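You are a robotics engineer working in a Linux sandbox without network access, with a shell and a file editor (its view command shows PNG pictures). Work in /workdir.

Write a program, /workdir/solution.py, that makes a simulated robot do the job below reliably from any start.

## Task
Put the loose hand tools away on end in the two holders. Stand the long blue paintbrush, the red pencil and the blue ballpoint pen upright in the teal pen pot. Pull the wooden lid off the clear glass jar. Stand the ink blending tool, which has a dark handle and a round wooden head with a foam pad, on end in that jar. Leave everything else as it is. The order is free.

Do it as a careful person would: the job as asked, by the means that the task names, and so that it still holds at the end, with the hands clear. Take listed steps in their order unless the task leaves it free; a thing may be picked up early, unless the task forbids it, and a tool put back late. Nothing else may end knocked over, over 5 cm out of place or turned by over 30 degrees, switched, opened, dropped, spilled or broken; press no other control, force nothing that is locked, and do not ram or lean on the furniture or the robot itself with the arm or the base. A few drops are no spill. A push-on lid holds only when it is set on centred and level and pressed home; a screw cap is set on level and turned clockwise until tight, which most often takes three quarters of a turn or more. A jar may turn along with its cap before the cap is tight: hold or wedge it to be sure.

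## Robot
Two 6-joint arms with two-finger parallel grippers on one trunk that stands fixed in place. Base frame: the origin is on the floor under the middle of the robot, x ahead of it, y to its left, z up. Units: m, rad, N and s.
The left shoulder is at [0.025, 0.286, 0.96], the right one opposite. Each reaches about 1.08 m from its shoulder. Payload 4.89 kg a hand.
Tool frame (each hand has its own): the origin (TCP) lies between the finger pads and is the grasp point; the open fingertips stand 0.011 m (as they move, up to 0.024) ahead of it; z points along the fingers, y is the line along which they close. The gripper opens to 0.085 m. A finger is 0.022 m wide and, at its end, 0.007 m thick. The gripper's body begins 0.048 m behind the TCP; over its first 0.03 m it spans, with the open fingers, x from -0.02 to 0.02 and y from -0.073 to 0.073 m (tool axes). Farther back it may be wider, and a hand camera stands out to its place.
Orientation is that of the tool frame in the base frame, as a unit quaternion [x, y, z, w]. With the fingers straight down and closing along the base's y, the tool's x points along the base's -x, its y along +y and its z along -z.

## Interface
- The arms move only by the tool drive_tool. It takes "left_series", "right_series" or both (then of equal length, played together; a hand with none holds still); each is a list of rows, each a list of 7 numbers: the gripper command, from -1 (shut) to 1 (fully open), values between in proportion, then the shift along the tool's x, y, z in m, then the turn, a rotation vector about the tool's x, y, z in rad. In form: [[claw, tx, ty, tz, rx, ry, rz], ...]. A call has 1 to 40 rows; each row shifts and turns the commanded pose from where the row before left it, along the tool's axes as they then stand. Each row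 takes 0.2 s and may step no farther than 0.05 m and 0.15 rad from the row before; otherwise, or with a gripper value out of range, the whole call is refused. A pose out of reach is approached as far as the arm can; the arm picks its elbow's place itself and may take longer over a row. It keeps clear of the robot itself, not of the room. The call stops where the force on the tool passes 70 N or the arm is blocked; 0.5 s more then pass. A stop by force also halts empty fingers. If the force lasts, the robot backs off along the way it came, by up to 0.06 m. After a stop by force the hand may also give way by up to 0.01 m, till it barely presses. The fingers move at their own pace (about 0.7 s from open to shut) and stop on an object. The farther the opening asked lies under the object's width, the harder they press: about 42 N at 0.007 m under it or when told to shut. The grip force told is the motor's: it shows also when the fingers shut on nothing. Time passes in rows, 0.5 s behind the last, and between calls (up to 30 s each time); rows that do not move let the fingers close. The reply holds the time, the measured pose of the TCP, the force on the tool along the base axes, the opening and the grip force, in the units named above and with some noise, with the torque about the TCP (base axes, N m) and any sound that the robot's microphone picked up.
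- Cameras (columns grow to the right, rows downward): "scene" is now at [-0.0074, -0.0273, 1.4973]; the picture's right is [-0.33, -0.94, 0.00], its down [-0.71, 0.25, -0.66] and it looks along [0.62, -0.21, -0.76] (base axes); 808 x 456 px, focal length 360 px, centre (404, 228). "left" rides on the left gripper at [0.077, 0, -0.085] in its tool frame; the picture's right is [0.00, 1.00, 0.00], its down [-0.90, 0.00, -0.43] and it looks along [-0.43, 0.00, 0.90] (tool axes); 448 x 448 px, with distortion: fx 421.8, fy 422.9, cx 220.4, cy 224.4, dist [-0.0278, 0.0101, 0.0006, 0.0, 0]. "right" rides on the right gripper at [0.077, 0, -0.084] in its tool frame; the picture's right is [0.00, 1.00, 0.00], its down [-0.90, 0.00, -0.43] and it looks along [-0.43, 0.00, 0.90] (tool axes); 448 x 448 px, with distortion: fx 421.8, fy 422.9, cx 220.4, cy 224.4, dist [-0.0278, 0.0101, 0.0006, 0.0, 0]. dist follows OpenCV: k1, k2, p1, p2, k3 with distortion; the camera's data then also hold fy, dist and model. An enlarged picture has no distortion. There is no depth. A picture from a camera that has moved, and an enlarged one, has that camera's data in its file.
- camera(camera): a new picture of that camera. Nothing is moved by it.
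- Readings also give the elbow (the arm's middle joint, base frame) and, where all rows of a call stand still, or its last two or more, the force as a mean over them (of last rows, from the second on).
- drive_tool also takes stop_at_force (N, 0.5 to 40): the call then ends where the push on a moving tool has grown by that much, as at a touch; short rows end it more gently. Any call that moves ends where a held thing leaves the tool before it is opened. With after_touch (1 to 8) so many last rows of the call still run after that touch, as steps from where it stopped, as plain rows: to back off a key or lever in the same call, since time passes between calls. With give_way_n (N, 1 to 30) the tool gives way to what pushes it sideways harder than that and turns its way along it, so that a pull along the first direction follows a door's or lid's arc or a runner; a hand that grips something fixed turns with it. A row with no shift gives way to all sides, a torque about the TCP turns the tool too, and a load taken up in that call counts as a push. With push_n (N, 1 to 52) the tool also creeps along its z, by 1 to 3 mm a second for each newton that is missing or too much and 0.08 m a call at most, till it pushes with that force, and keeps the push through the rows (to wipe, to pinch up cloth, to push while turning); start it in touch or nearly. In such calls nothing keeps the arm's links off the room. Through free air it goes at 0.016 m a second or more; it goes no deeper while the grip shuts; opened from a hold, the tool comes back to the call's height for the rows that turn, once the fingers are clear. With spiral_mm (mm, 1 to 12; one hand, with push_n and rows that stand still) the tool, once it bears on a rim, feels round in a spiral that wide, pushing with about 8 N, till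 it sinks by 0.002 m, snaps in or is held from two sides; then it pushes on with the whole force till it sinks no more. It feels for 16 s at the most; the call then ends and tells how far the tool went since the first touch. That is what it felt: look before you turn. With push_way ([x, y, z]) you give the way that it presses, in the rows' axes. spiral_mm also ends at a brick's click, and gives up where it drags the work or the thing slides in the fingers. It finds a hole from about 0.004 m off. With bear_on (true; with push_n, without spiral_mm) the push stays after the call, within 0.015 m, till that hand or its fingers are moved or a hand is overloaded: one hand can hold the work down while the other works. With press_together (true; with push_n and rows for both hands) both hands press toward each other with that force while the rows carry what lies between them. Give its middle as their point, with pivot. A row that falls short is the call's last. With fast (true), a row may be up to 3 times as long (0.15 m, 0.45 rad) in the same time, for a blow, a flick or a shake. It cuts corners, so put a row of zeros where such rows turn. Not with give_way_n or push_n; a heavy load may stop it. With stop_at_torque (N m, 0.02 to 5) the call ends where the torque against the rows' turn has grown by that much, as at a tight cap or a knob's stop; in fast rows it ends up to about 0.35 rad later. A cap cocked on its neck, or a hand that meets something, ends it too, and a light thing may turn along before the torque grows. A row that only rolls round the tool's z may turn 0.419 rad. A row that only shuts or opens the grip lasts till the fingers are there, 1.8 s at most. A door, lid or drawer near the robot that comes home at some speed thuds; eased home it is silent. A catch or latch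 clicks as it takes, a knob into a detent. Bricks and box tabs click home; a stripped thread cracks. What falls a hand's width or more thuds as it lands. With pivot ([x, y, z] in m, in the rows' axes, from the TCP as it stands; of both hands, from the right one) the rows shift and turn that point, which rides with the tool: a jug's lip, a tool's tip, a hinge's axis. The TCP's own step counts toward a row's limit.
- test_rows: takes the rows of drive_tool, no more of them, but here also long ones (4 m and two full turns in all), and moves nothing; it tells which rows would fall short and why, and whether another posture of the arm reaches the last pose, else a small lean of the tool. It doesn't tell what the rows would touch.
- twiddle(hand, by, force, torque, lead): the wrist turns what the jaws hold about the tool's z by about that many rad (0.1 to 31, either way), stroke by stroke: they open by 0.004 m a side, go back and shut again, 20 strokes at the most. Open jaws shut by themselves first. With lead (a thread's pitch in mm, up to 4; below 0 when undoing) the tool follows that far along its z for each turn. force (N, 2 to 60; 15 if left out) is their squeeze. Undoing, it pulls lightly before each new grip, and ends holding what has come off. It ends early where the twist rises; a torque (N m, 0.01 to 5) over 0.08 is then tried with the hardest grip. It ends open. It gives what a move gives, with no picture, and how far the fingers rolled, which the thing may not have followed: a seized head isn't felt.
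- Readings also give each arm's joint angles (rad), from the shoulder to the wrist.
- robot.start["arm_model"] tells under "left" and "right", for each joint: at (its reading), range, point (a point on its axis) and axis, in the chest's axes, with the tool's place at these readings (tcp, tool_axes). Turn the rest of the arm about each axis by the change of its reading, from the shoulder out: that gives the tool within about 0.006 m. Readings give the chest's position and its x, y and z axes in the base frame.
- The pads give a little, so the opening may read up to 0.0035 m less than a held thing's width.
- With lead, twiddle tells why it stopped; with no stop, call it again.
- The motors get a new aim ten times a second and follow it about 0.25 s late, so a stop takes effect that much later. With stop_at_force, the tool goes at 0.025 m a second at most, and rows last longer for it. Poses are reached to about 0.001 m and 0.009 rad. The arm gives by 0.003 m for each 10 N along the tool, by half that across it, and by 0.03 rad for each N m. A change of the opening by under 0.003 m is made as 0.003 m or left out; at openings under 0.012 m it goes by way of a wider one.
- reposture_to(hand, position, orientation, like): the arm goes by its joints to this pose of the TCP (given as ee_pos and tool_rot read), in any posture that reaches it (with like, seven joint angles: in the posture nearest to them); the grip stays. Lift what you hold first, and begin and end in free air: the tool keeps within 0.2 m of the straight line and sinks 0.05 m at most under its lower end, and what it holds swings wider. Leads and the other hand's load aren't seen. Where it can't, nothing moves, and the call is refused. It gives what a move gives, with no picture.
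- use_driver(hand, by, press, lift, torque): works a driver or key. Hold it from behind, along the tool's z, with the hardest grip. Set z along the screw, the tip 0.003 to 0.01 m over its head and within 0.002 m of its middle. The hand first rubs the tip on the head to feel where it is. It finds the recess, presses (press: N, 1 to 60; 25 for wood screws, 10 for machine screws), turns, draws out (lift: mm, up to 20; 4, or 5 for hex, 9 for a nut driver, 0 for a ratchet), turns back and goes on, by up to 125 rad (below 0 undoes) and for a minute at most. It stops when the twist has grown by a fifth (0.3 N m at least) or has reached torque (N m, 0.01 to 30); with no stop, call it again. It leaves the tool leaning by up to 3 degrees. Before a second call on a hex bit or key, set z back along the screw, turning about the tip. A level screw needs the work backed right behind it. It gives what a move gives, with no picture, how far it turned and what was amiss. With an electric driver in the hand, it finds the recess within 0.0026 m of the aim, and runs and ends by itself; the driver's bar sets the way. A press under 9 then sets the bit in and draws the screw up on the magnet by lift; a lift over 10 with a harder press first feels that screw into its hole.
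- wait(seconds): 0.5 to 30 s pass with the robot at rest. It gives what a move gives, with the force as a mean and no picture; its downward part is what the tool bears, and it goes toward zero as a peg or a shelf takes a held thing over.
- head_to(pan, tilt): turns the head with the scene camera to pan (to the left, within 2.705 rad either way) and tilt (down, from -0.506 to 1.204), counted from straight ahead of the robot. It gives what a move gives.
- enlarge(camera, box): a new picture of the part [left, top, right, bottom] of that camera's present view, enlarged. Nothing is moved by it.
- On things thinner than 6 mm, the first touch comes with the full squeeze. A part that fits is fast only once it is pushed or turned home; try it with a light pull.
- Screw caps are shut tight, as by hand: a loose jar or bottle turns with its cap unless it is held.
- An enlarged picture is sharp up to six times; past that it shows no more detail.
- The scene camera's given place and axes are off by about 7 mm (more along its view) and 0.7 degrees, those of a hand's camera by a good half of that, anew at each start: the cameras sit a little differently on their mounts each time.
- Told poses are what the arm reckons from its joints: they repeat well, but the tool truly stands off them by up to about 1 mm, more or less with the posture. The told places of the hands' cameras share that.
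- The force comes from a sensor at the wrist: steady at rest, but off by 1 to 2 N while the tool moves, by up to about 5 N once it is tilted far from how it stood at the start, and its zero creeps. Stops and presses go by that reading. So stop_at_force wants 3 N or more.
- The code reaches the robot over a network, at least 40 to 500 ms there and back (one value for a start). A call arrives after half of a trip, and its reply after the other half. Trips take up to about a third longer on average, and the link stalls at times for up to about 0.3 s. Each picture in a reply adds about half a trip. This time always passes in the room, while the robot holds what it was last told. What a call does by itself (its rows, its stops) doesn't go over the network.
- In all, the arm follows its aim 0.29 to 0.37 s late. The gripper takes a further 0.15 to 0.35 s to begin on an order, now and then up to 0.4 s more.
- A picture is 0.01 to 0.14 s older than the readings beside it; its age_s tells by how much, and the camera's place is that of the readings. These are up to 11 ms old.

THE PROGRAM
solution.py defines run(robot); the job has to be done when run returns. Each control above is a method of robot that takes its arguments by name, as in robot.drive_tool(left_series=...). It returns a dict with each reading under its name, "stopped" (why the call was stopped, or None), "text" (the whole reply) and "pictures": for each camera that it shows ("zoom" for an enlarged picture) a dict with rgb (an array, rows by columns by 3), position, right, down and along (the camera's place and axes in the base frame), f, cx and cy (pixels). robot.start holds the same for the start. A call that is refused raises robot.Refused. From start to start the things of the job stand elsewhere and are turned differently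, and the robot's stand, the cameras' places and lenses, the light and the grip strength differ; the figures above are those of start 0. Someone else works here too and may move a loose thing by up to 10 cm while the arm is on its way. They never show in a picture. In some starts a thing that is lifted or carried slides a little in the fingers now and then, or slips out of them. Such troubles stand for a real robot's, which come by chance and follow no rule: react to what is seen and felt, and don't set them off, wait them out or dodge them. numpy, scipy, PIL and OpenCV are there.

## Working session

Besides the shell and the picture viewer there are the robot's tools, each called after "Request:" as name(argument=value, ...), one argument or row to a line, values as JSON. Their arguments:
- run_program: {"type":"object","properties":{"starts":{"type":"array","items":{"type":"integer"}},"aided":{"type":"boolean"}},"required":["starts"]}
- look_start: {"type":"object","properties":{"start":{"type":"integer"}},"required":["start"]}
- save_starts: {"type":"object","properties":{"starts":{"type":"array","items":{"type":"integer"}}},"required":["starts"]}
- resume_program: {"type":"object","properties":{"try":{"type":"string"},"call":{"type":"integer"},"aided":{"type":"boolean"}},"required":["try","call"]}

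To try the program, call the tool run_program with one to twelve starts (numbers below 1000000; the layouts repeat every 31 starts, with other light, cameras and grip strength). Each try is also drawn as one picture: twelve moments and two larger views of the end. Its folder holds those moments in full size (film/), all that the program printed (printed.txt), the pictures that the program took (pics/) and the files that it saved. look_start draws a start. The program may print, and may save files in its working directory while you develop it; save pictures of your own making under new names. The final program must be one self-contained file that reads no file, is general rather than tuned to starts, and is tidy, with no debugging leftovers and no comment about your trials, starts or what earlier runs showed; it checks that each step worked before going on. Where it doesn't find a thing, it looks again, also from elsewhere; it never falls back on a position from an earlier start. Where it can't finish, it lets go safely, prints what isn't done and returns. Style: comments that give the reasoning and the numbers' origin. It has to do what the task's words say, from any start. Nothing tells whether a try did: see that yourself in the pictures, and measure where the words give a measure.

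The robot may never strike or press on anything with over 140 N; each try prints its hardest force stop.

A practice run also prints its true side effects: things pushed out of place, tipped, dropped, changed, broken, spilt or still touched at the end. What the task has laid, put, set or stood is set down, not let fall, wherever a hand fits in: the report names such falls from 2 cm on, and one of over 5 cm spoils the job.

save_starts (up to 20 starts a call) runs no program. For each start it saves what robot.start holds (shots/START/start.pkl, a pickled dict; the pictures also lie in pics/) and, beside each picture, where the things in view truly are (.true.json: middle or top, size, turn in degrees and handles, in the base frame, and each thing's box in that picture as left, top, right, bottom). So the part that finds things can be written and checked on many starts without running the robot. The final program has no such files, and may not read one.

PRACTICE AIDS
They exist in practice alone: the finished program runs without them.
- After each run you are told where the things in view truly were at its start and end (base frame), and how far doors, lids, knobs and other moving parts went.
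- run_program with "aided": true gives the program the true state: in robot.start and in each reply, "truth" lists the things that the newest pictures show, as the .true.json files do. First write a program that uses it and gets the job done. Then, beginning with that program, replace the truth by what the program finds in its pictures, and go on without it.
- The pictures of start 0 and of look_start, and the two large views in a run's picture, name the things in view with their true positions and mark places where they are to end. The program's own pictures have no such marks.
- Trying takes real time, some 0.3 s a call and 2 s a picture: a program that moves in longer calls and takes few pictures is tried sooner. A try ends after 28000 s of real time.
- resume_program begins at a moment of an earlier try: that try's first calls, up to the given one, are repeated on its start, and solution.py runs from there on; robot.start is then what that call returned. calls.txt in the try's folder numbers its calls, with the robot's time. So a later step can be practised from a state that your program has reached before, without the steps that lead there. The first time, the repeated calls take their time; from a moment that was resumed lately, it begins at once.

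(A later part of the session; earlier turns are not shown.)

```bash
cd /workdir && cat src/00_head.py src/10_geometry.py src/20_arm.py src/25_things.py
```

```text
"""Put the brush, pencil and pen in the pen pot, open the jar and stand the ink tool in it."""
import functools
import itertools
from collections import Counter, namedtuple

import cv2
import numpy as np
from scipy import ndimage
from scipy.spatial.transform import Rotation, Slerp

UP = np.array([0.0, 0.0, 1.0])
HANDS = ("left", "right")
OTHER = {"left": "right", "right": "left"}


class Trouble(Exception):
    """A step did not work; the job takes stock and tries again."""


# ---------------------------------------------------------------------------------------------
# Poses are 4 x 4 matrices in the base frame. Most helpers also take stacks of them.
# ---------------------------------------------------------------------------------------------

def unit(v):
    v = np.asarray(v, float)
    return v / np.maximum(np.linalg.norm(v, axis=-1, keepdims=True), 1e-12)


def dot(a, b):
    return np.sum(a * b, axis=-1)


def heading(angle):
    """The level unit vector at this angle from the base's x."""
    angle = np.asarray(angle, float)
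    return np.stack([np.cos(angle), np.sin(angle), np.zeros_like(angle)], -1)


def angle_between(a, b):
    return np.arccos(np.clip(dot(unit(a), unit(b)), -1, 1))


def flat_distance(a, b):
    return np.linalg.norm(np.asarray(a)[..., :2] - np.asarray(b)[..., :2], axis=-1)


def make_pose(origin, y_axis, z_axis):
    origin, y, z = np.broadcast_arrays(origin, unit(y_axis), unit(z_axis))
    pose = np.zeros(origin.shape[:-1] + (4, 4))
    pose[..., :3, :] = np.stack([np.cross(y, z), y, z, origin], -1)
    pose[..., 3, 3] = 1
    return pose


def reaching(origin, azimuth, tilt=0.0, flip=1):
    """The hand with its fingers tilted from straight down toward an azimuth, closing on a level
    line. The camera is on the upper side, or with flip -1 on the lower."""
    tilt, flip, way = np.asarray(tilt)[..., None], np.asarray(flip)[..., None], heading(azimuth)
    return make_pose(origin, flip * np.cross(way, UP), np.sin(tilt) * way - np.cos(tilt) * UP)


def azimuth_of(v):
    return np.arctan2(v[..., 1], v[..., 0])


def combinations(*choices):
    """Every combination of the choices, as one flat array for each."""
    return [grid.ravel() for grid in np.meshgrid(*choices, indexing="ij")]


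def circle(count):
    return np.arange(count) * 2 * np.pi / count


def shifted(pose, by):
    by = np.asarray(by, float)
    pose = np.array(np.broadcast_to(pose, np.broadcast_shapes(pose.shape[:-2], by.shape[:-1]) + (4, 4)))
    pose[..., :3, 3] += by
    return pose


def backed(pose, distance):
    """The pose drawn back along its fingers."""
    return shifted(pose, -np.asarray(distance)[..., None] * pose[..., :3, 2])


def turned(pose, turn, about):
    """The pose turned by a rotation vector (base axes) about a point."""
    rotation = Rotation.from_rotvec(turn).as_matrix()
    motion = np.zeros(rotation.shape[:-2] + (4, 4))
    motion[..., :3, :3] = rotation
    motion[..., :3, 3] = about - np.einsum("...ij,...j->...i", rotation, about)
    motion[..., 3, 3] = 1
    return motion @ pose


def to_base(pose, point):
    return np.einsum("...ij,...j->...i", pose[..., :3, :3], point) + pose[..., :3, 3]


def to_local(pose, point):
    return np.einsum("...ji,...j->...i", pose[..., :3, :3], point - pose[..., :3, 3])


def straight(start, end, spacing=0.01):
    """Poses on the straight way between two; 1 rad of turn counts as 0.3 m."""
    turn = Rotation.from_matrix(end[:3, :3] @ start[:3, :3].T).as_rotvec()
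    shift = end[:3, 3] - start[:3, 3]
    count = int(max(np.linalg.norm(shift), 0.3 * np.linalg.norm(turn)) / spacing) + 2
    share = np.linspace(0, 1, count)[:, None]
    return shifted(turned(start, share * turn, start[:3, 3]), share * shift)


def segment_distance(points, a, b):
    span = b - a
    share = np.clip(dot(points - a, span) / max(dot(span, span), 1e-12), 0, 1)
    return np.linalg.norm(points - a - share[..., None] * span, axis=-1)


# ---------------------------------------------------------------------------------------------
# The arms: kinematics and a body of spheres, to plan moves that keep off the room.
# ---------------------------------------------------------------------------------------------

FULL_OPENING = 0.085
PAD_HALF_WIDTH = 0.011
CAMERA_PLACE = np.array([0.077, 0, -0.085])
SQUINT = 0.365          # from the fingers' direction to the middle of the view that they leave free


def tip_ahead(opening):
    """How far the fingertips stand ahead of the TCP. They swing on links of 0.057 m, which
    gives the told 0.011 m when open and 0.024 m when shut."""
    return 0.024 - 0.057 + np.sqrt(0.057 ** 2 - (opening / 2 - 0.006) ** 2)


def gripper_spheres(opening):
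    """Rows of x, y, z and radius in the tool frame. The fingers' 16 rows come first."""
    tip, half = tip_ahead(opening), opening / 2
    rows = []
    for side in (-1, 1):
        for x in (-0.0075, 0.0075):
            rows += [[x, side * (half + 0.0035), tip - back, 0.0035] for back in (0.0035, 0.015)]
        rows += [[x, side * (half + 0.007), tip - 0.03, 0.008] for x in (-0.005, 0.005)]
        rows += [[x, side * (half + 0.016), tip - 0.05, 0.014] for x in (-0.006, 0.006)]
    for side in (-1, 1):
        rows += [[0, side * (0.5 * half + 0.032), -0.062, 0.021], [0, side * 0.04, -0.088, 0.022]]
    rows += [[0, 0, -0.078, 0.028], [0, 0, -0.105, 0.04], [0, 0, -0.135, 0.042]]
    rows += [[0.082, 0, -0.096, 0.028], [0.05, 0, -0.115, 0.018]]    # the camera and its bracket
    return np.array(rows)


FINGER_SPHERES = 16


class Arm:
    """One arm, in the posture family that it starts in: elbow up and wrist unflipped."""

    # Joints are kept this far inside their ranges. The elbow (third) and the wrist's bend
    # (fifth) also keep off their singular, stretched-out positions.
    JOINT_MARGIN = 0.12
    LEAST_ELBOW = 0.3
    LEAST_WRIST = 0.3
    MOST_ROLL = 2.93        # the controller turns the last joint by up to 2.967 rad

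    def __init__(self, model, chest):
        used = [0, 1, 3, 4, 5, 6]                   # the third of the seven joints is fixed
        points = np.array(model["point"])[used]
        self.side = np.sign(points[0, 1])
        self.base = points[0] + chest
        lengths = np.linalg.norm(np.diff(points, axis=0), axis=1)
        across = -self.side * np.array(model["axis"][1])
        self.shoulder_in, self.elbow_in, _, self.wrist_in = (points[1:5] - points[0]) @ across
        self.upper = np.sqrt(lengths[1] ** 2 - (self.shoulder_in - self.elbow_in) ** 2)
        self.fore = lengths[2]
        self.link = abs((points[5] - points[4]) @ np.array(model["axis"][5]))
        self.tool = abs((np.array(model["tcp"]) - points[4]) @ np.array(model["axis"][6]))
        self.limits = np.array(model["range"])[used] + [self.JOINT_MARGIN, -self.JOINT_MARGIN]
        self.limits[2, 0] = self.LEAST_ELBOW
        self.limits[4] = self.LEAST_WRIST, np.pi - self.LEAST_WRIST
        self.limits[5] = -self.MOST_ROLL, self.MOST_ROLL

    def _skeleton(self, q):
        out = heading(-self.side * q[..., 0])
        left = np.cross(UP, out)
        inward = -self.side * left

        def slanted(angle):
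            return np.sin(angle)[..., None] * out + np.cos(angle)[..., None] * UP

        upper = self.upper * slanted(q[..., 1])
        shoulder = self.base + self.shoulder_in * inward
        elbow = self.base + self.elbow_in * inward + upper
        wrist1 = elbow + self.fore * slanted(q[..., 1] + q[..., 2])
        wrist2 = wrist1 + (self.wrist_in - self.elbow_in) * inward
        link = slanted(q[..., 1] + q[..., 2] - q[..., 3] + np.pi / 2)
        centre = wrist2 + self.link * link
        z = np.sin(q[..., 4, None]) * np.cross(left, link) + np.cos(q[..., 4, None]) * inward
        x = -np.cos(q[..., 5, None]) * link + self.side * np.sin(q[..., 5, None]) * np.cross(z, link)
        # Each link as a capsule: its two ends, its radius and how many spheres stand for it.
        capsules = [(shoulder, shoulder + upper, 0.062, 6),
                    (shoulder + upper, elbow, 0.065, 3),
                    (elbow, wrist1, 0.046, 9),
                    (wrist1 - 0.015 * inward, wrist2, 0.046, 4),
                    (wrist2 - 0.015 * link, centre, 0.046, 4),
                    (centre - 0.015 * z, centre + 0.08 * z, 0.043, 4)]
        return make_pose(centre + self.tool * z, np.cross(z, x), z), capsules

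    def forward(self, q):
        return self._skeleton(q)[0]

    def inverse(self, pose):
        """Joint angles for the poses, and whether each is within reach and the limits."""
        x, z = pose[..., :3, 0], pose[..., :3, 2]
        centre = pose[..., :3, 3] - self.tool * z - self.base
        sideways = self.wrist_in / np.maximum(np.linalg.norm(centre[..., :2], axis=-1), 1e-6)
        azimuth = np.arctan2(centre[..., 1], centre[..., 0]) + self.side * np.arcsin(np.minimum(sideways, 1))
        out = heading(azimuth)
        left = np.cross(UP, out)
        link = unit(np.cross(z, left))
        wrist = centre - self.link * link
        r, h = dot(wrist, out), wrist[..., 2]
        cosine = (r * r + h * h - self.upper ** 2 - self.fore ** 2) / (2 * self.upper * self.fore)
        elbow = np.arccos(np.clip(cosine, -1, 1))
        lift = np.arctan2(r, h) - np.arctan2(self.fore * np.sin(elbow), self.upper + self.fore * np.cos(elbow))
        pitch = lift + elbow - np.arctan2(dot(link, out), link[..., 2]) + np.pi / 2
        lowest = self.limits[3].mean() - np.pi
        q = np.stack([-self.side * azimuth, lift, elbow, (pitch - lowest) % (2 * np.pi) + lowest,
                      np.arccos(np.clip(-self.side * dot(z, left), -1, 1)),
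                      np.arctan2(self.side * dot(x, np.cross(z, link)), -dot(x, link))], -1)
        return q, (sideways < 1) & np.all((q >= self.limits[:, 0]) & (q <= self.limits[:, 1]), -1)

    def strain(self, q):
        """A cost that is 0 for easy postures and grows to 1 for each joint at its limit."""
        room = np.minimum(q - self.limits[:, 0], self.limits[:, 1] - q)
        return np.sum(np.clip(1 - room / 0.45, 0, 1) ** 2, -1)

    def spheres(self, q, on_tool):
        """Centres and radii of the spheres that ride on the tool, and then of the links."""
        pose, capsules = self._skeleton(q)
        centres = [to_base(pose[..., None, :, :], on_tool[:, :3])]
        radii = [on_tool[:, 3]]
        for a, b, radius, count in capsules:
            centres.append(a[..., None, :] + np.linspace(0, 1, count)[:, None] * (b - a)[..., None, :])
            radii.append(np.full(count, radius))
        return np.concatenate(centres, -2), np.concatenate(radii)


# ---------------------------------------------------------------------------------------------
# The things of the job. Their sizes were measured in close pictures; no place is assumed.
# ---------------------------------------------------------------------------------------------

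TABLE = 0.76            # height of the table top
CAN_RADIUS = 0.04       # of pot, jar and lid alike
BORE = 0.0365           # inner radius of pot and jar
FLOOR = 0.004           # height of their floors
HEIGHT = {"pot": 0.098, "jar": 0.094, "closed jar": 0.11, "lid": 0.026}
LID_RIM = 0.016         # the part of the lid that stands out of the jar; the rest is its plug

BLUE, RED, DARK, GREY, TEAL, LID_WOOD, NAVY = range(7)      # the colour layers of a picture

# Where a tool is: the end that goes down in the holder, and the way from there to its top.
Line = namedtuple("Line", "foot axis")
# An upright cylinder on the table. A solid one has a bore below 0.
Can = namedtuple("Can", "centre height bore")


def table_grid(low, high, step):
    """Points of the table between two corners, as rows by columns."""
    x, y = np.meshgrid(np.arange(low[0], high[0], step), np.arange(low[1], high[1], step), indexing="ij")
    return np.stack([x, y, np.full(x.shape, TABLE)], -1)


def on_table(xy):
    xy = np.asarray(xy, float)[..., :2]
    return np.concatenate([xy, np.full(xy.shape[:-1] + (1,), TABLE)], -1)


def line_to_base(pose, line):
    return Line(to_base(pose, line.foot), to_base(pose, line.axis) - pose[..., :3, 3])


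def line_to_local(pose, line):
    return Line(to_local(pose, line.foot), to_local(pose, line.axis + pose[..., :3, 3]))


def stands(line):
    return bool(np.all(line.axis[..., 2] > 0.7))


def part_of(lines, index):
    return Line(lines.foot[index], lines.axis[index])


class Tool:
    """A hand tool as a round body with bands of colour, given in mm from its foot.

    outline: rows of distance and radius. bands: rows of start, end, layer and weight, the main
    colour first. grip: where the fingers take it
    for the holder, far enough up to keep them over the rim. balance: where they take it to turn it.
    """

    def __init__(self, name, holder, outline, bands, grip, balance=0, either_end=False, slope=0.0):
        self.name, self.holder, self.slope = name, holder, slope
        self.outline = np.array(outline) / 1000
        self.bands = [(start / 1000, end / 1000, layer, weight) for start, end, layer, weight in bands]
        self.grip, self.balance = grip / 1000, balance / 1000
        self.length, self.girth = self.outline.max(0)
        self.colour = bands[0][2]
        self.upside_down = None
        if either_end:
            length = outline[-1][0]
            self.upside_down = Tool(name, holder, [(length - at, radius) for at, radius in outline[::-1]],
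                                    [(length - end, length - start, *rest) for start, end, *rest in bands],
                                    grip, length - balance)

    def radius(self, along):
        return np.interp(along, *self.outline.T)

    def point(self, line, along):
        return line.foot + np.asarray(along)[..., None] * line.axis

    def middle(self, line):
        return self.point(line, self.length / 2)

    def points(self, line, count=12):
        """Points along its axis; for a stack of lines, along the last axis but one."""
        return line.foot[..., None, :] + np.linspace(0, self.length, count)[:, None] * line.axis[..., None, :]

    def spheres(self, line):
        return np.column_stack([self.points(line), self.radius(np.linspace(0, self.length, 12))])

    def reverse(self, line):
        """The same place, told from the other end."""
        return Line(self.point(line, self.length), -line.axis)

    def lying(self, middle, yaw):
        """The line of the tool at rest on the table."""
        axis = np.cos(self.slope) * heading(yaw) - np.sin(self.slope) * UP
        foot = np.asarray(middle) - self.length / 2 * axis
        foot[..., 2] = TABLE + self.girth
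        return Line(foot, axis)


# The ink tool stands on its foam. It lies on its head and the bulb of its handle, hence the slope.
INK = Tool("ink blending tool", "jar", [(0, 16), (27, 16), (29, 8), (38, 5.5), (68, 11.7), (76, 8), (79, 4)],
           [(42, 78, BLUE, 1)], grip=68, slope=0.07)
PEN = Tool("pen", "pot", [(0, 1), (18, 4.7), (134, 4.8), (142, 3)],
           [(53, 134, BLUE, 1), (18, 53, DARK, 1), (5, 18, GREY, 0.7)], grip=124, balance=66, either_end=True)
PENCIL = Tool("pencil", "pot", [(0, 3.5), (157, 3.8), (172, 0.5)],
              [(23, 157, RED, 1), (9, 23, GREY, 1)], grip=150, balance=86, either_end=True)
# The brush goes in bristles up, so that they are not bent.
BRUSH = Tool("paintbrush", "pot", [(0, 1.6), (140, 4.5), (165, 4), (170, 3), (210, 3), (225, 1)],
             [(0, 165, BLUE, 1), (165, 196, GREY, 1)], grip=180, balance=125)

# From short to long, so that the hand is above what stands in the pot already.
TOOLS = (INK, PEN, PENCIL, BRUSH)
```

```bash
cd /workdir && cat src/30_motion.py src/50_plan.py
```

```text
# ---------------------------------------------------------------------------------------------
# The room as the planner knows it, and the moves through it.
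# ---------------------------------------------------------------------------------------------

CLUTTER = 0.05          # the mallet, the tallest thing near the bare strip, is 0.04 m high


def box_gap(beside, above):
    """The signed distance to a solid, from those to its side and to its top."""
    return np.hypot(np.maximum(beside, 0), np.maximum(above, 0)) + np.minimum(np.maximum(beside, above), 0)


class Room:
    """The table and what stands or lies on it."""

    def __init__(self):
        # The things of the job are on a bare strip between the table's front edge and the craft
        # things behind. Until the survey has measured both, all ahead counts as cluttered table.
        self.edge = self.back = 0.45
        self.cans = {}              # a Can for "pot", "jar" and, once it is off, "lid"
        self.tools = {}             # a Tool and its Line by name

    def inside(self, holder):
        """The names of the tools that stand in a holder."""
        return [name for name, (tool, line) in self.tools.items() if tool.holder == holder and holder in self.cans
                and stands(line) and flat_distance(line.foot, self.cans[holder].centre) < CAN_RADIUS]

    def put_can(self, name, centre, closed=False):
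        """Enter a can's place. What stands in it has moved with it."""
        for inside in self.inside(name):
            tool, line = self.tools[inside]
            self.tools[inside] = tool, Line(line.foot + on_table(centre) - self.cans[name].centre, line.axis)
        solid = closed or name == "lid"
        self.cans[name] = Can(on_table(centre), HEIGHT["closed jar" if closed else name], -1 if solid else BORE)

    def jar_is_open(self):
        return "jar" in self.cans and self.cans["jar"].bore > 0

    def ground_gap(self, centres):
        x, z = centres[..., 0], centres[..., 2] - TABLE
        return np.minimum(box_gap(self.edge - x, z), box_gap(self.back - x, z - CLUTTER))

    def things_gap(self, centres, ignore=()):
        gap = np.full(centres.shape[:-1], 1.0)
        for name, can in self.cans.items():
            if name not in ignore:
                out = flat_distance(centres, can.centre)
                beside = np.maximum(out - CAN_RADIUS, can.bore - out)
                gap = np.minimum(gap, box_gap(beside, centres[..., 2] - TABLE - can.height))
        for name, (tool, line) in self.tools.items():
            if name not in ignore:
                ends = tool.point(line, [tool.girth / 2, tool.length - tool.girth / 2])
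                gap = np.minimum(gap, segment_distance(centres, *ends) - tool.girth)
        return gap

    def free_radius(self, points, ignore=()):
        """How far these points of the table are from the borders of the strip and all that is on it."""
        points = on_table(points) + 0.005 * UP
        gap = np.minimum(points[..., 0] - self.edge, self.back - points[..., 0])
        for name, can in self.cans.items():
            if name not in ignore:
                gap = np.minimum(gap, flat_distance(points, can.centre) - CAN_RADIUS)
        return np.minimum(gap, self.things_gap(points, ignore))

    def spots(self, step):
        """A grid of points on the strip, as far to each side as the arms work in comfort."""
        return table_grid((self.edge + 0.05, -0.72), (self.back - 0.04, 0.46), step).reshape(-1, 3)


class Rig:
    """Both arms: their readings, what they hold, and planned moves."""

    ROW_SHIFT, ROW_TURN, MOST_ROWS = 0.045, 0.135, 40     # a tenth under drive_tool's limits
    MARGIN = 0.025                                        # kept to the room on free moves

    def __init__(self, robot, room):
        self.robot, self.room = robot, room
        self.reading = robot.start
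        chest = np.array(robot.start["chest position"])
        self.arms = {hand: Arm(robot.start["arm_model"][hand], chest) for hand in HANDS}
        self.asked = {hand: self.width(hand) for hand in HANDS}       # the opening asked for
        self.load = {hand: np.zeros((0, 4)) for hand in HANDS}        # held thing, as spheres
        self.random = np.random.default_rng(0)

    def pose(self, hand):
        pose = np.eye(4)
        pose[:3, :3] = Rotation.from_quat(self.reading[hand + "_tool_rot"]).as_matrix()
        pose[:3, 3] = self.reading[hand + "_ee_pos"]
        return pose

    def joints(self, hand):
        return np.array(self.reading[hand + "_joint angles"])[[0, 1, 3, 4, 5, 6]]

    def width(self, hand):
        return min(self.reading[hand + "_grip_width"], FULL_OPENING)

    def force(self, hand):
        return np.array(self.reading[hand + "_wrist_force"])

    def body(self, hand, loaded=True):
        """The spheres of an arm as it stands, with or without what it holds."""
        on_tool = np.vstack([gripper_spheres(self.width(hand))] + loaded * [self.load[hand]])
        return self.arms[hand].spheres(self.joints(hand), on_tool)

    def clearance(self, hand, q, opening=None, load=None, ignore=(), low=False, other=True):
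        """The least gap between the arm at these joint angles and anything else.

        `low` is for poses in which the fingers and the load are meant to be at the table.
        """
        load = self.load[hand] if load is None else load
        gripper = gripper_spheres(self.width(hand) if opening is None else opening)
        centres, radii = self.arms[hand].spheres(q, np.vstack([load, gripper]))
        first = len(load) + FINGER_SPHERES if low else 0
        gap = np.min(self.room.things_gap(centres, ignore) - radii, -1)
        gap = np.minimum(gap, (self.room.ground_gap(centres) - radii)[..., first:].min(-1))
        # The trunk and head lie within 0.2 m of the base's z; only the upper arm comes nearer.
        trunk = np.linalg.norm(centres[..., :2], axis=-1) - radii - 0.2
        gap = np.minimum(gap, trunk[..., :len(load) + len(gripper)].min(-1))
        if other:
            gap = np.minimum(gap, spheres_gap(centres, radii, *self.body(OTHER[hand])))
        return gap

    def assess(self, hand, poses, **how):
        """Joint angles and clearance for poses; the clearance is -1 where out of reach."""
        q, reachable = self.arms[hand].inverse(poses)
        gap = np.full(reachable.shape, -1.0)
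        if reachable.any():
            gap[reachable] = self.clearance(hand, q[reachable], **how)
        return q, gap

    def drive(self, hand, rows, **options):
        """Play rows of shift and turn at the opening asked for. Returns why they were stopped."""
        claw = float(np.clip(2 * self.asked[hand] / FULL_OPENING - 1, -1, 1))
        rows = [[claw] + [float(value) for value in row] for row in rows]
        for first in range(0, len(rows), self.MOST_ROWS):
            series = {hand + "_series": rows[first:first + self.MOST_ROWS]}
            self.reading = self.robot.drive_tool(**series, **options)
            if self.reading["stopped"]:
                return self.reading["stopped"]
        return None

    def follow(self, hand, path, pace=1.0, **options):
        """Go along a path of poses that starts where the hand is, easing in and out."""
        places, turns = path[:, :3, 3], Rotation.from_matrix(path[:, :3, :3])
        steps = np.maximum(np.linalg.norm(np.diff(places, axis=0), axis=1) / self.ROW_SHIFT,
                           (turns[:-1].inv() * turns[1:]).magnitude() / self.ROW_TURN) / pace
        along = np.concatenate([[0], np.cumsum(steps + 1e-9)])
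        weights = [0.3, 0.7] + [1.0] * max(int(np.ceil(along[-1] - 2)), 0) + [0.7, 0.3]
        marks = np.concatenate([[0], np.cumsum(weights)]) / sum(weights) * along[-1]
        marks = np.minimum(marks, along[-1])
        places = np.stack([np.interp(marks, along, column) for column in places.T], -1)
        turns = Slerp(along, turns)(marks)
        back = turns[:-1].inv()
        rows = np.hstack([back.apply(np.diff(places, axis=0)), (back * turns[1:]).as_rotvec()])
        return self.drive(hand, rows, **options)

    def line(self, hand, goal, pace=1.0, **options):
        return self.follow(hand, straight(self.pose(hand), goal), pace, **options)

    def glide(self, hand, goal, pace=0.3):
        """Go straight to a pose where nothing should be in the way."""
        stopped = self.line(hand, goal, pace)
        if stopped:
            raise Trouble(f"the {hand} arm was stopped: {stopped}")

    def feel(self, hand, goal, last):
        """Go straight toward a pose, creeping over the last stretch. Tells if a touch stopped it.

        The force reading is 2 N off in motion, so 5 N is the least that is surely a touch. A
        stop comes 0.35 s late, which at this creep is 0.002 m.
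        """
        way = goal[:3, 3] - self.pose(hand)[:3, 3]
        if np.linalg.norm(way) > last + 0.003 and self.line(hand, shifted(goal, -last * unit(way)), 0.12,
                                                            stop_at_force=7):
            return True
        return bool(self.line(hand, goal, 0.025, stop_at_force=5))

    def grip(self, hand, opening):
        """Drive the fingers toward an opening and return the width that they stop at."""
        self.asked[hand] = opening
        self.drive(hand, np.zeros((2, 6)))
        return self.width(hand)

    def detours(self, hand, start, goal):
        """Joint-space via points to try, the shortest ways first."""
        arm = self.arms[hand]
        yield []

        def raised(q, by):
            pose = arm.forward(q)
            inward = unit((arm.base - pose[:3, 3]) * [1, 1, 0])
            for draw_in in (0.0, 0.05, 0.12):
                via, reachable = arm.inverse(shifted(pose, by * UP + draw_in * inward))
                if reachable:
                    return [via]
            return []

        for by in (0.05, 0.1, 0.16, 0.24):
            first, last = raised(start, by), raised(goal, by)
            yield from (raised((start + goal) / 2, by), first, last, first + last)
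        for attempt in range(300):
            spread = (0.15 + attempt / 400) * np.array([0.6, 0.5, 0.6, 1, 1, 1])
            via = start + self.random.uniform(0.2, 0.8) * (goal - start) + self.random.normal(0, spread)
            via = np.clip(via, arm.limits[:, 0], arm.limits[:, 1])
            by = self.random.choice([0.03, 0.08, 0.15])
            yield raised(start, by) + [via] + raised(goal, by)

    def route(self, hand, goal, ignore=()):
        """A path of poses to the goal that keeps clear, or None."""
        arm = self.arms[hand]
        start, end = arm.inverse(self.pose(hand))[0], arm.inverse(goal)
        if not end[1]:
            return None
        ends = np.array([start, end[0]])
        at_ends = self.clearance(hand, ends, ignore=ignore)
        for tried, vias in enumerate(self.detours(hand, *ends)):
            corners = [ends[0], *vias, ends[1]]
            q = np.vstack([np.linspace(a, b, int(np.abs(b - a).max() / 0.025) + 2)[:-1]
                           for a, b in zip(corners, corners[1:])] + [ends[1:]])
            path = arm.forward(q)
            # A load stays over the table if it can, so that a slip does not lose it.
            if len(self.load[hand]) and tried < 150:
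                ahead = to_base(path, self.load[hand][:, :3].mean(0))[:, 0]
                if ahead.min() < min(self.room.edge + 0.04, ahead[0], ahead[-1]) - 0.005:
                    continue
            # Close to its ends a path may be as tight as they are.
            gone = np.linalg.norm(path[:, None, :3, 3] - path[[0, -1], :3, 3], axis=-1)
            need = np.minimum(self.MARGIN, np.min(at_ends + 0.15 * gone, axis=1)) - 0.003
            if np.all(self.clearance(hand, q, ignore=ignore) >= need):
                return path
        return None

    def travel(self, hand, goal, pace=1.0, ignore=()):
        """Go to a pose through free air."""
        path = self.route(hand, goal, ignore)
        if path is None:
            raise Trouble(f"no clear way for the {hand} arm")
        stopped = self.follow(hand, path, pace)
        if stopped:
            raise Trouble(f"the {hand} arm was stopped: {stopped}")
        miss = np.linalg.norm(self.pose(hand)[:3, 3] - goal[:3, 3])
        if miss > 0.02:
            raise Trouble(f"the {hand} arm fell {miss:.2f} m short")

    def park(self, hand):
        """Go to the side, where the arm is out of the head's view and the other arm's way."""
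        side = self.arms[hand].side
        goal = reaching(np.array([0.53, side * 0.49, 1.1]), np.pi + side * 0.4)
        if np.abs(self.pose(hand) - goal).max() > 0.04:
            self.travel(hand, goal)

    def park_both(self):
        """The arm that is in the other's way goes first."""
        try:
            self.park("left")
        except Trouble:
            self.park("right")
            self.park("left")
        self.park("right")

    def draw_clear(self, hand):
        """Go a short straight way, up or back along the fingers, whichever keeps clearest."""
        start = self.pose(hand)
        goals = [shifted(backed(start, back), up * UP) for back, up in ((0, 0.07), (0.08, 0), (0.06, 0.04), (0, 0))]
        gaps = [np.minimum(self.assess(hand, straight(start, goal))[1], 0.03) for goal in goals]
        self.line(hand, goals[np.argmax([gap.min() + gap.mean() for gap in gaps])], 0.2)


def spheres_gap(centres, radii, other_centres, other_radii):
    """The least gap between each set of spheres in a stack and one other set."""
    squared = (dot(centres, centres)[..., None] + dot(other_centres, other_centres)
               - 2 * centres @ other_centres.T)
    return np.min(np.sqrt(np.maximum(squared, 0)) - radii[:, None] - other_radii, axis=(-1, -2))


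# ---------------------------------------------------------------------------------------------
# Plans. Each lists the ways to do a step, drops those out of reach or too tight, and takes the
# cheapest. A cost of 1 is about one joint at its limit, or a bare touch with something.
# ---------------------------------------------------------------------------------------------

EMPTY = np.zeros((0, 4))
HOVER = 0.045           # the hand takes its last look from this height over a tool
LIFT = 0.018            # the jar is carried just clear of the lying rods, which are 0.01 m thick
SIDE_RUN = 0.09         # the side hand starts this far back, with its fingertips clear of the jar
PULL = 0.035            # the lid's plug is 0.01 m long
LEAN_OFFSET = 0.013     # a rod's foot goes this far off the middle, toward the rim that it leans on

# The heights of the fingertips when a hand takes a can from above. On the closed jar they stay
# 0.003 m above the glass.
TIP_HEIGHT = {"lid": HEIGHT["closed jar"] - LID_RIM + 0.003, "jar": HEIGHT["jar"] - 0.022}

# A grip on a lying tool is tilted toward its foot; one on a standing tool, toward `azimuth`.
Grip = namedtuple("Grip", "hand tool along tilt flip azimuth", defaults=[None])
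< truncated lines 294-370 >
...one]
        rays = points + share * (eye[usable, None, None] - points)
        centres, radii = self.rig.body(OTHER[hand], loaded=False)
        blocked = self.room.things_gap(rays, ignore) < 0.005
        blocked |= np.any(np.linalg.norm(rays[..., None, :] - centres, axis=-1) < radii + 0.005, -1)
        cost = cost[usable] + 6 * blocked.any(1).mean(-1) + distance[usable]
        if extra:
            cost += extra(sight[usable])
        return cost.min(), poses[usable[np.argmin(cost)]]

    def insertion(self, hand, tool, held, near=None, choice=None):
        """The cheapest way to stand a held tool in its holder. An earlier choice stays while it is good."""
        holder = self.room.cans[tool.holder]
        inside = self.room.inside(tool.holder)
        if tool.holder == "jar":
            # The fingers reach into the jar too. It is they that have to be in its middle.
            azimuth, offset = combinations(circle(24), (0, 0.003, 0.006))
            fingers = standing_pose(held, holder.centre, azimuth)[:, :3, 2]
            toward, lean, cost = unit(fingers * [1, 1, 0]), 0.0, offset
        else:
            # A rod is leaned until it nearly rests on the rim, best away from the robot, where
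            # it is out of the way of the next. The steeper it stands, the less its foot slides.
            azimuth, lean_azimuth = combinations(circle(24), circle(12))
            toward, offset = heading(lean_azimuth), np.full(len(azimuth), LEAN_OFFSET)
            lean = np.arctan((BORE - tool.girth - LEAN_OFFSET - 0.002) / (holder.height - FLOOR))
            cost = 0.15 * (1 - toward[:, 0])
        foot = holder.centre + offset[:, None] * toward + FLOOR * UP
        down = standing_pose(held, foot, azimuth)
        leaned = turned(down, lean * np.cross(UP, toward), foot)
        tops = [other.point(line, other.length)[2] for other, line in map(self.room.tools.get, inside)]
        above = shifted(down, (max([TABLE + holder.height] + tops) + 0.02 - TABLE) * UP)
        if tool.holder == "jar":
            away = shifted(down, 0.06 * UP)
            stages = [above, down, shifted(down, 0.01 * UP)]
        else:
            away = shifted(backed(leaned, 0.055), 0.015 * UP)
            stages = [above, down, leaned, away]
        cost = cost + self.rate(hand, stages, 0.002, load=EMPTY, opening=release_opening(tool), ignore=[tool.name])
        if inside:
            others = [name for name in [*self.room.cans, *self.room.tools] if name not in inside]
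            rods = np.concatenate([tool.points(line_to_base(pose, held), 24) for pose in (down, leaned)], -2)
            gap = self.room.things_gap(rods, others).min(-1) - tool.girth
            cost = cost + 2 * np.clip(1 - gap / 0.014, 0, 2) ** 2
        if near is not None:
            cost = cost + self.effort(hand, above, near)
        best = choice if choice is not None and cost[choice] < cost.min() + 0.6 + self.whim else np.argmin(cost)
        return Insertion(cost[best], above[best], down[best], leaned[best], away[best], best)

    def rate_touch(self, grip, poses):
        """The cost of going down to these poses at the table, with the fingers round the tool."""
        return self.rate(grip.hand, [shifted(poses, HOVER * UP), poses], low=True, load=EMPTY,
                         opening=working_opening(grip.tool, grip.along), ignore=[grip.tool.name])

    def rate_pick(self, grip, lines):
        return self.rate_touch(grip, pick_pose(grip, lines))

    def rate_hold(self, grip, line):
        """The cost of putting the tool into its holder from this grip."""
        held = line_to_local(pick_pose(grip, line), line)
        return self.insertion(grip.hand, grip.tool, held).cost

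    @staticmethod
    def grips(tool, line, hands=HANDS):
        """The grips for standing a tool on end, each with the line as it counts it and a cost.

        The hand leans by the same angle from the plumb when it picks a lying tool up as from the
        level when it has stood it on end. A level hand would bring the wrist down to the table.
        """
        if stands(line):
            return [(Grip(hand, tool, tool.grip, tilt, flip, azimuth), line, 2 * tilt) for hand, tilt, flip, azimuth
                    in itertools.product(hands, (0.0, 0.12, 0.25), (1, -1), circle(8)) if tilt or flip == 1]
        ends = [(tool, line, 0.0)] + ([(tool.upside_down, tool.reverse(line), 0.25)] if tool.upside_down else [])
        return [(Grip(hand, end, end.grip, tilt, flip), end_line, cost + 0.2 * tilt) for hand, (end, end_line, cost), tilt, flip
                in itertools.product(hands, ends, (0.0, 0.15, 0.3, 0.5, 0.7), (1, -1))]

    def direct(self, tool, line, hands=HANDS):
        """The cheapest grip that takes a tool from the table to its holder: cost, grip and line.

        The ink tool is shorter than the jar, so only fingers that come from above can put it in.
        """
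        best = np.inf, None, None
        if tool.holder == "pot" or stands(line):
            for grip, end_line, cost in self.grips(tool, line, hands):
                cost += self.rate_pick(grip, end_line)
                if cost < best[0]:
                    cost += self.rate_hold(grip, end_line)
                if cost < best[0]:
                    best = cost, grip, end_line
        return best

    def free_lines(self, tool, margin, upright=False):
        """Lines on which the tool could be put on the table, and a cost for being near other things."""
        spots = self.room.spots(0.04)
        index, yaw = combinations(np.arange(len(spots)), circle(18))
        lines = Line(spots, 0 * spots + UP) if upright else tool.lying(spots[index], yaw)
        room = self.room.free_radius(tool.points(lines, 6), [tool.name]).min(-1) - tool.girth
        return part_of(lines, room > margin), 0.5 * np.clip(1 - room[room > margin] / 0.07, 0, 1)

    def onward(self, tool, lines):
        """For each of these lines, the cost of the best direct grip."""
        best = np.full(len(lines.foot), np.inf)
        for grip, ends, cost in self.grips(tool, lines) if len(best) else ():
            cost += self.rate_hold(grip, part_of(ends, 0))
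            hopeful = np.flatnonzero(cost < best)
            if len(hopeful):
                best[hopeful] = np.minimum(best[hopeful], cost + self.rate_pick(grip, part_of(ends, hopeful)))
        return best

    def relay(self, tool, line, hands=HANDS):
        """A grip, and a pose for putting the tool down again where a direct grip is easy.

        A rod is turned and moved as it lies. The ink tool is stood on its foam.
        """
        upright = tool.holder == "jar"
        lines, cost = self.free_lines(tool, 0.025, upright)
        cost = cost + self.onward(tool, lines) + flat_distance(tool.middle(lines), tool.middle(line))
        order = np.argsort(cost)[:60 if upright else 400]
        index, azimuth = combinations(order, circle(18) if upright else [0])
        lines, cost = part_of(lines, index), cost[index]
        if upright:
            grips = [(grip, extra) for grip, _, extra in self.grips(tool, line, hands)]
        else:
            grips = [(Grip(hand, tool, tool.balance, tilt, flip), abs(tilt))
                     for hand, tilt, flip in itertools.product(hands, (0.0, 0.35, -0.35), (1, -1))]
        best = Relay(np.inf, None, None)
        for grip, first in grips if len(cost) else ():
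            first += self.rate_pick(grip, line)
            if first + cost.min() < best.cost:
                held = line_to_local(pick_pose(grip, line), line)
                poses = standing_pose(held, lines.foot, azimuth) if upright else pick_pose(grip, lines)
                total = first + cost + self.rate_touch(grip, poses)
                if total.min() < best.cost:
                    best = Relay(total.min(), grip, poses[np.argmin(total)])
        return best

    def laying(self, hand, tool, held):
        """A pose in which the hand can lay its tool on a free part of the table, or None."""
        lines, cost = self.free_lines(tool, 0.015)
        best = np.inf, None
        for flip in (1, -1):
            across = flip * unit(np.cross(UP, lines.axis))
            poses = make_pose(lines.foot, across, lines.axis) @ np.linalg.inv(make_pose(held.foot, [0, 1, 0], held.axis))
            total = cost + self.effort(hand, poses) + self.rate(hand, [shifted(poses, HOVER * UP), poses], low=True)
            if len(total) and total.min() < best[0]:
                best = total.min(), poses[np.argmin(total)]
        return best[1]

    def top_grips(self, hand, centre, what):
        """Poses that take the jar or its lid from above, and their costs, the cheapest first."""
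        azimuth, tilt, flip = combinations(circle(18), (0.0, 0.25, 0.5), (1, -1))
        poses = can_pose(centre, what, azimuth, tilt, flip)
        cost = self.rate_top(hand, poses) + tilt + np.where((tilt == 0) & (flip == -1), np.inf, 0)
        order = [index for index in np.argsort(cost) if np.isfinite(cost[index])]
        return poses[order], cost[order]

    def rate_top(self, hand, poses):
        return self.rate(hand, [backed(poses, 0.085), shifted(poses, PULL * UP), poses],
                         opening=FULL_OPENING, load=EMPTY, ignore=["jar"], other=False)

    def jar_way(self, hand, grip, start, goal):
        """The corners of a low way for the jar, which keeps its turn, or None."""
        if flat_distance(start, goal) < 0.001:
            return [start]
        vias = np.vstack([(start + goal) / 2, self.room.spots(0.025)])
        share = np.linspace(0, 1, 20)[:, None]
        ways = np.concatenate([start + share * (vias[:, None] - start), vias[:, None] + share * (goal - vias[:, None])], 1)
        rods = [name for name, (tool, line) in self.room.tools.items() if tool.points(line)[:, 2].max() < TABLE + 0.008]
        room = self.room.free_radius(ways, ["jar"] + rods) - CAN_RADIUS
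        need = np.minimum(0.015, np.minimum(room[:, :1], room[:, -1:]) - 0.002)
        over_rods = np.mean(self.room.free_radius(ways, ["jar"]) - CAN_RADIUS < need, 1)
        cost = flat_distance(vias, start) + flat_distance(vias, goal) + over_rods - np.minimum(room, 0.04).mean(1)
        usable = np.flatnonzero(np.all(room >= need, 1))
        for index in usable[np.argsort(cost[usable])][:12]:
            poses = shifted(grip, ways[index] - start + LIFT * UP)
            if np.isfinite(self.rate(hand, list(poses), opening=FULL_OPENING, load=EMPTY, ignore=["jar"], other=False)):
                return [start, vias[index], goal]
        return None

    def opening(self):
        """How to open the jar: one hand takes the lid from above, the other the glass from the side.

        If both cannot get at it where it stands, the upper hand first carries it between them.
        """
        home = self.room.cans["jar"].centre
        spots = self.room.spots(0.025)
        room = self.room.free_radius(spots, ["jar"]) - CAN_RADIUS
        spots, room = np.vstack([home, spots[room > 0.015]]), np.append(1, room[room > 0.015])
        carrying = np.where(np.arange(len(spots)), 0.6, 0) + flat_distance(spots, home) + np.clip(1 - room / 0.04, 0, 1) / 2
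        index, azimuth, tilt = combinations(np.arange(len(spots)), circle(24), (1.31, 1.2))
        sides = backed(reaching(spots[index] + 0.047 * UP, azimuth, tilt), 0.005)
        best = np.inf, None
        for top_hand in HANDS:
            side_hand = OTHER[top_hand]
            grips, grip_cost = self.top_grips(top_hand, home, "lid")
            if not len(grips):
                continue
            costs = carrying[index] + self.rate(side_hand, [backed(sides, SIDE_RUN), sides],
                                                opening=FULL_OPENING, ignore=["jar"], other=False)
            for choice in np.argsort(costs)[:150]:
                if costs[choice] + grip_cost[0] >= best[0]:
                    break
                spot, side = spots[index[choice]], sides[choice]
                tops = shifted(grips, spot - home)
                gap = self.between_arms(top_hand, [tops, shifted(tops, PULL * UP)], [side, backed(side, SIDE_RUN)])
                total = costs[choice] + grip_cost + self.rate_top(top_hand, tops) + np.clip(1 - gap / 0.03, 0, 1) ** 2
                total[gap < 0.004] = np.inf
                pick = np.argmin(total)
                way = self.jar_way(top_hand, grips[pick], home, spot) if total[pick] < best[0] else None
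                if way:
                    best = total[pick], Opening(top_hand, grips[pick], way, side)
        return best[1]

    def between_arms(self, hand, stages, other_poses):
        """The least gap between one arm in stacks of poses and the other arm in a few poses."""
        def body(name, poses):
            arm = self.rig.arms[name]
            return arm.spheres(arm.inverse(np.stack(poses, -3))[0], gripper_spheres(FULL_OPENING))

        centres, radii = body(OTHER[hand], other_poses)
        return spheres_gap(*body(hand, stages), centres.reshape(-1, 3), np.tile(radii, len(centres))).min(-1)

    def lid_rest(self, hand, grip, start, keep_free):
        """A pose for laying the lid on the table, well away from all else, or None.

        `grip` is the hand's pose when the lid is on the jar at `start`.
        """
        spots = self.room.spots(0.03)
        room = np.minimum(self.room.free_radius(spots), self.room.things_gap(spots + 0.005 * UP) - 0.01)
        apart = self.room.things_gap(spots + 0.005 * UP)
        for a, b in zip(keep_free, keep_free[1:]):
            lane = segment_distance(spots, a, b) - CAN_RADIUS
            room, apart = np.minimum(room, lane), np.minimum(apart, lane)
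        usable = np.flatnonzero(room > CAN_RADIUS + 0.012)
        index, turn = combinations(usable, (0, -0.7, 0.7, -1.4, 1.4))
        drop = HEIGHT["closed jar"] - HEIGHT["lid"]
        poses = shifted(turned(grip, turn[:, None] * UP, start), spots[index] - start - drop * UP)
        cost = (self.rate(hand, [shifted(poses, 0.06 * UP), poses], low=True, opening=FULL_OPENING, load=EMPTY)
                + 2 * np.clip(1 - apart[index] / 0.15, 0, 1) ** 2 + flat_distance(spots[index], start) + 0.1 * np.abs(turn))
        return poses[np.argmin(cost)] if np.isfinite(cost).any() else None

    def jar_move(self, start, goal):
        """The hand, its grip and the way for carrying the jar, or None."""
        options = []
        for hand in HANDS:
            grips, cost = self.top_grips(hand, start, "jar" if self.room.jar_is_open() else "lid")
            if len(grips):
                cost = cost + self.rate_top(hand, shifted(grips, goal - start)) + self.effort(hand, grips)
                options += [(cost[index], hand, grips[index]) for index in np.flatnonzero(np.isfinite(cost))]
        for _, hand, grip in sorted(options, key=lambda option: option[0])[:20]:
            way = self.jar_way(hand, grip, start, goal)
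            if way:
                return hand, grip, way
        return None
```

```bash
cd /workdir && sed -n 15,100p src/50_plan.py
```

```text
TIP_HEIGHT = {"lid": HEIGHT["closed jar"] - LID_RIM + 0.003, "jar": HEIGHT["jar"] - 0.022}

# A grip on a lying tool is tilted toward its foot; one on a standing tool, toward `azimuth`.
Grip = namedtuple("Grip", "hand tool along tilt flip azimuth", defaults=[None])
Relay = namedtuple("Relay", "cost grip pose")
Insertion = namedtuple("Insertion", "cost above down leaned away choice")
Opening = namedtuple("Opening", "top_hand grip way side")


def working_opening(tool, along):
    """The opening with which the fingers go round a tool: 0.012 m to spare on either side."""
    return 2 * tool.radius(along) + 0.024


def release_opening(tool):
    """In the jar there is room for only 0.004 m a side."""
    return 2 * tool.radius(tool.grip) + (0.008 if tool.holder == "jar" else 0.022)


def pick_pose(grip, line):
    """The hand on a tool. At a lying one the pads' lowest corner ends 0.001 m over the table."""
    point = grip.tool.point(line, grip.along)
    tip = tip_ahead(2 * grip.tool.radius(grip.along))
    if grip.azimuth is not None:
        return backed(reaching(point, grip.azimuth, grip.tilt, grip.flip), tip - 0.009)
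    pose = reaching(point, azimuth_of(-line.axis), grip.tilt, grip.flip)
    inset = np.minimum(point[..., 2] - TABLE - 0.001, PAD_HALF_WIDTH) / (np.cos(grip.tilt) + abs(np.sin(grip.tilt)))
    # A tilted pad meets the tool as far from its lower edge as from its end.
    upward = np.sign(grip.tilt) * grip.flip * pose[..., :3, 0]
    pose = shifted(pose, (PAD_HALF_WIDTH - inset)[..., None] * upward)
    return backed(pose, tip - inset)


def standing_pose(held, foot, azimuth):
    """The hand that holds a tool upright on this foot, with its fingers closing along an azimuth."""
    across = unit(np.cross(held.axis, np.cross([0, 1, 0], held.axis)))
    return make_pose(foot, heading(azimuth), UP) @ np.linalg.inv(make_pose(held.foot, across, held.axis))


def can_pose(centre, what, azimuth, tilt, flip):
    return backed(reaching(centre + TIP_HEIGHT[what] * UP, azimuth, tilt, flip), tip_ahead(2 * CAN_RADIUS))


class Planner:
    """Chooses hands, grips and places."""

    def __init__(self, rig):
        self.rig, self.room = rig, rig.room
        self.whim = 0.0         # chance in the costs, so that a step that failed is tried another way

    def rate(self, hand, stages, least=0.008, **how):
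        """The cost of moves, each given by the same stages; infinite where one is not possible."""
        q, gap = self.rig.assess(hand, np.stack(np.broadcast_arrays(*stages), -3), **how)
        gap = gap.min(-1)
        cost = self.rig.arms[hand].strain(q).max(-1) + np.clip(1 - gap / 0.03, 0, 1) ** 2
        cost = cost + self.whim * self.rig.random.random(gap.shape)
        unwound = np.ptp(q[..., 5], axis=-1) < np.pi    # the last joint cannot pass its limit
        return np.where((gap >= least) & unwound, cost, np.inf)

    def effort(self, hand, poses, near=None):
        """A small cost for turning the joints far from where they are, or from another pose."""
        arm = self.rig.arms[hand]
        start = self.rig.joints(hand) if near is None else arm.inverse(near)[0]
        return 0.1 * np.abs(arm.inverse(poses)[0] - start).max(-1)

    def viewpoint(self, hand, points, distances, slants, ignore=(), extra=None):
        """The cost and the pose for the hand's camera to look at these points.

        `slants` are the angles of the line of sight from straight down. `extra` adds a cost for
        the lines of sight.
        """
        azimuth, slant, distance, flip = combinations(circle(24), slants, distances, (1, -1))
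        sight = np.sin(slant)[:, None] * heading(azimuth) - np.cos(slant)[:, None] * UP
        eye = (points.min(0) + points.max(0)) / 2 - distance[:, None] * sight
        poses = reaching(eye, azimuth, slant + flip * SQUINT, flip)
        poses = shifted(poses, -poses[:, :3, :3] @ CAMERA_PLACE)
        cost = self.rate(hand, [poses], 0.025, opening=FULL_OPENING) + self.effort(hand, poses) + 0.5 * slant
        usable = np.flatnonzero(np.isfinite(cost))
        if not len(usable):
            return np.inf, None
        share = np.linspace(0.03, 0.9, 24)[:, None, None]
        rays = points + share * (eye[usable, None, None] - points)
        centres, radii = self.rig.body(OTHER[hand], loaded=False)
        blocked = self.room.things_gap(rays, ignore) < 0.005
        blocked |= np.any(np.linalg.norm(rays[..., None, :] - centres, axis=-1) < radii + 0.005, -1)
        cost = cost[usable] + 6 * blocked.any(1).mean(-1) + distance[usable]
```

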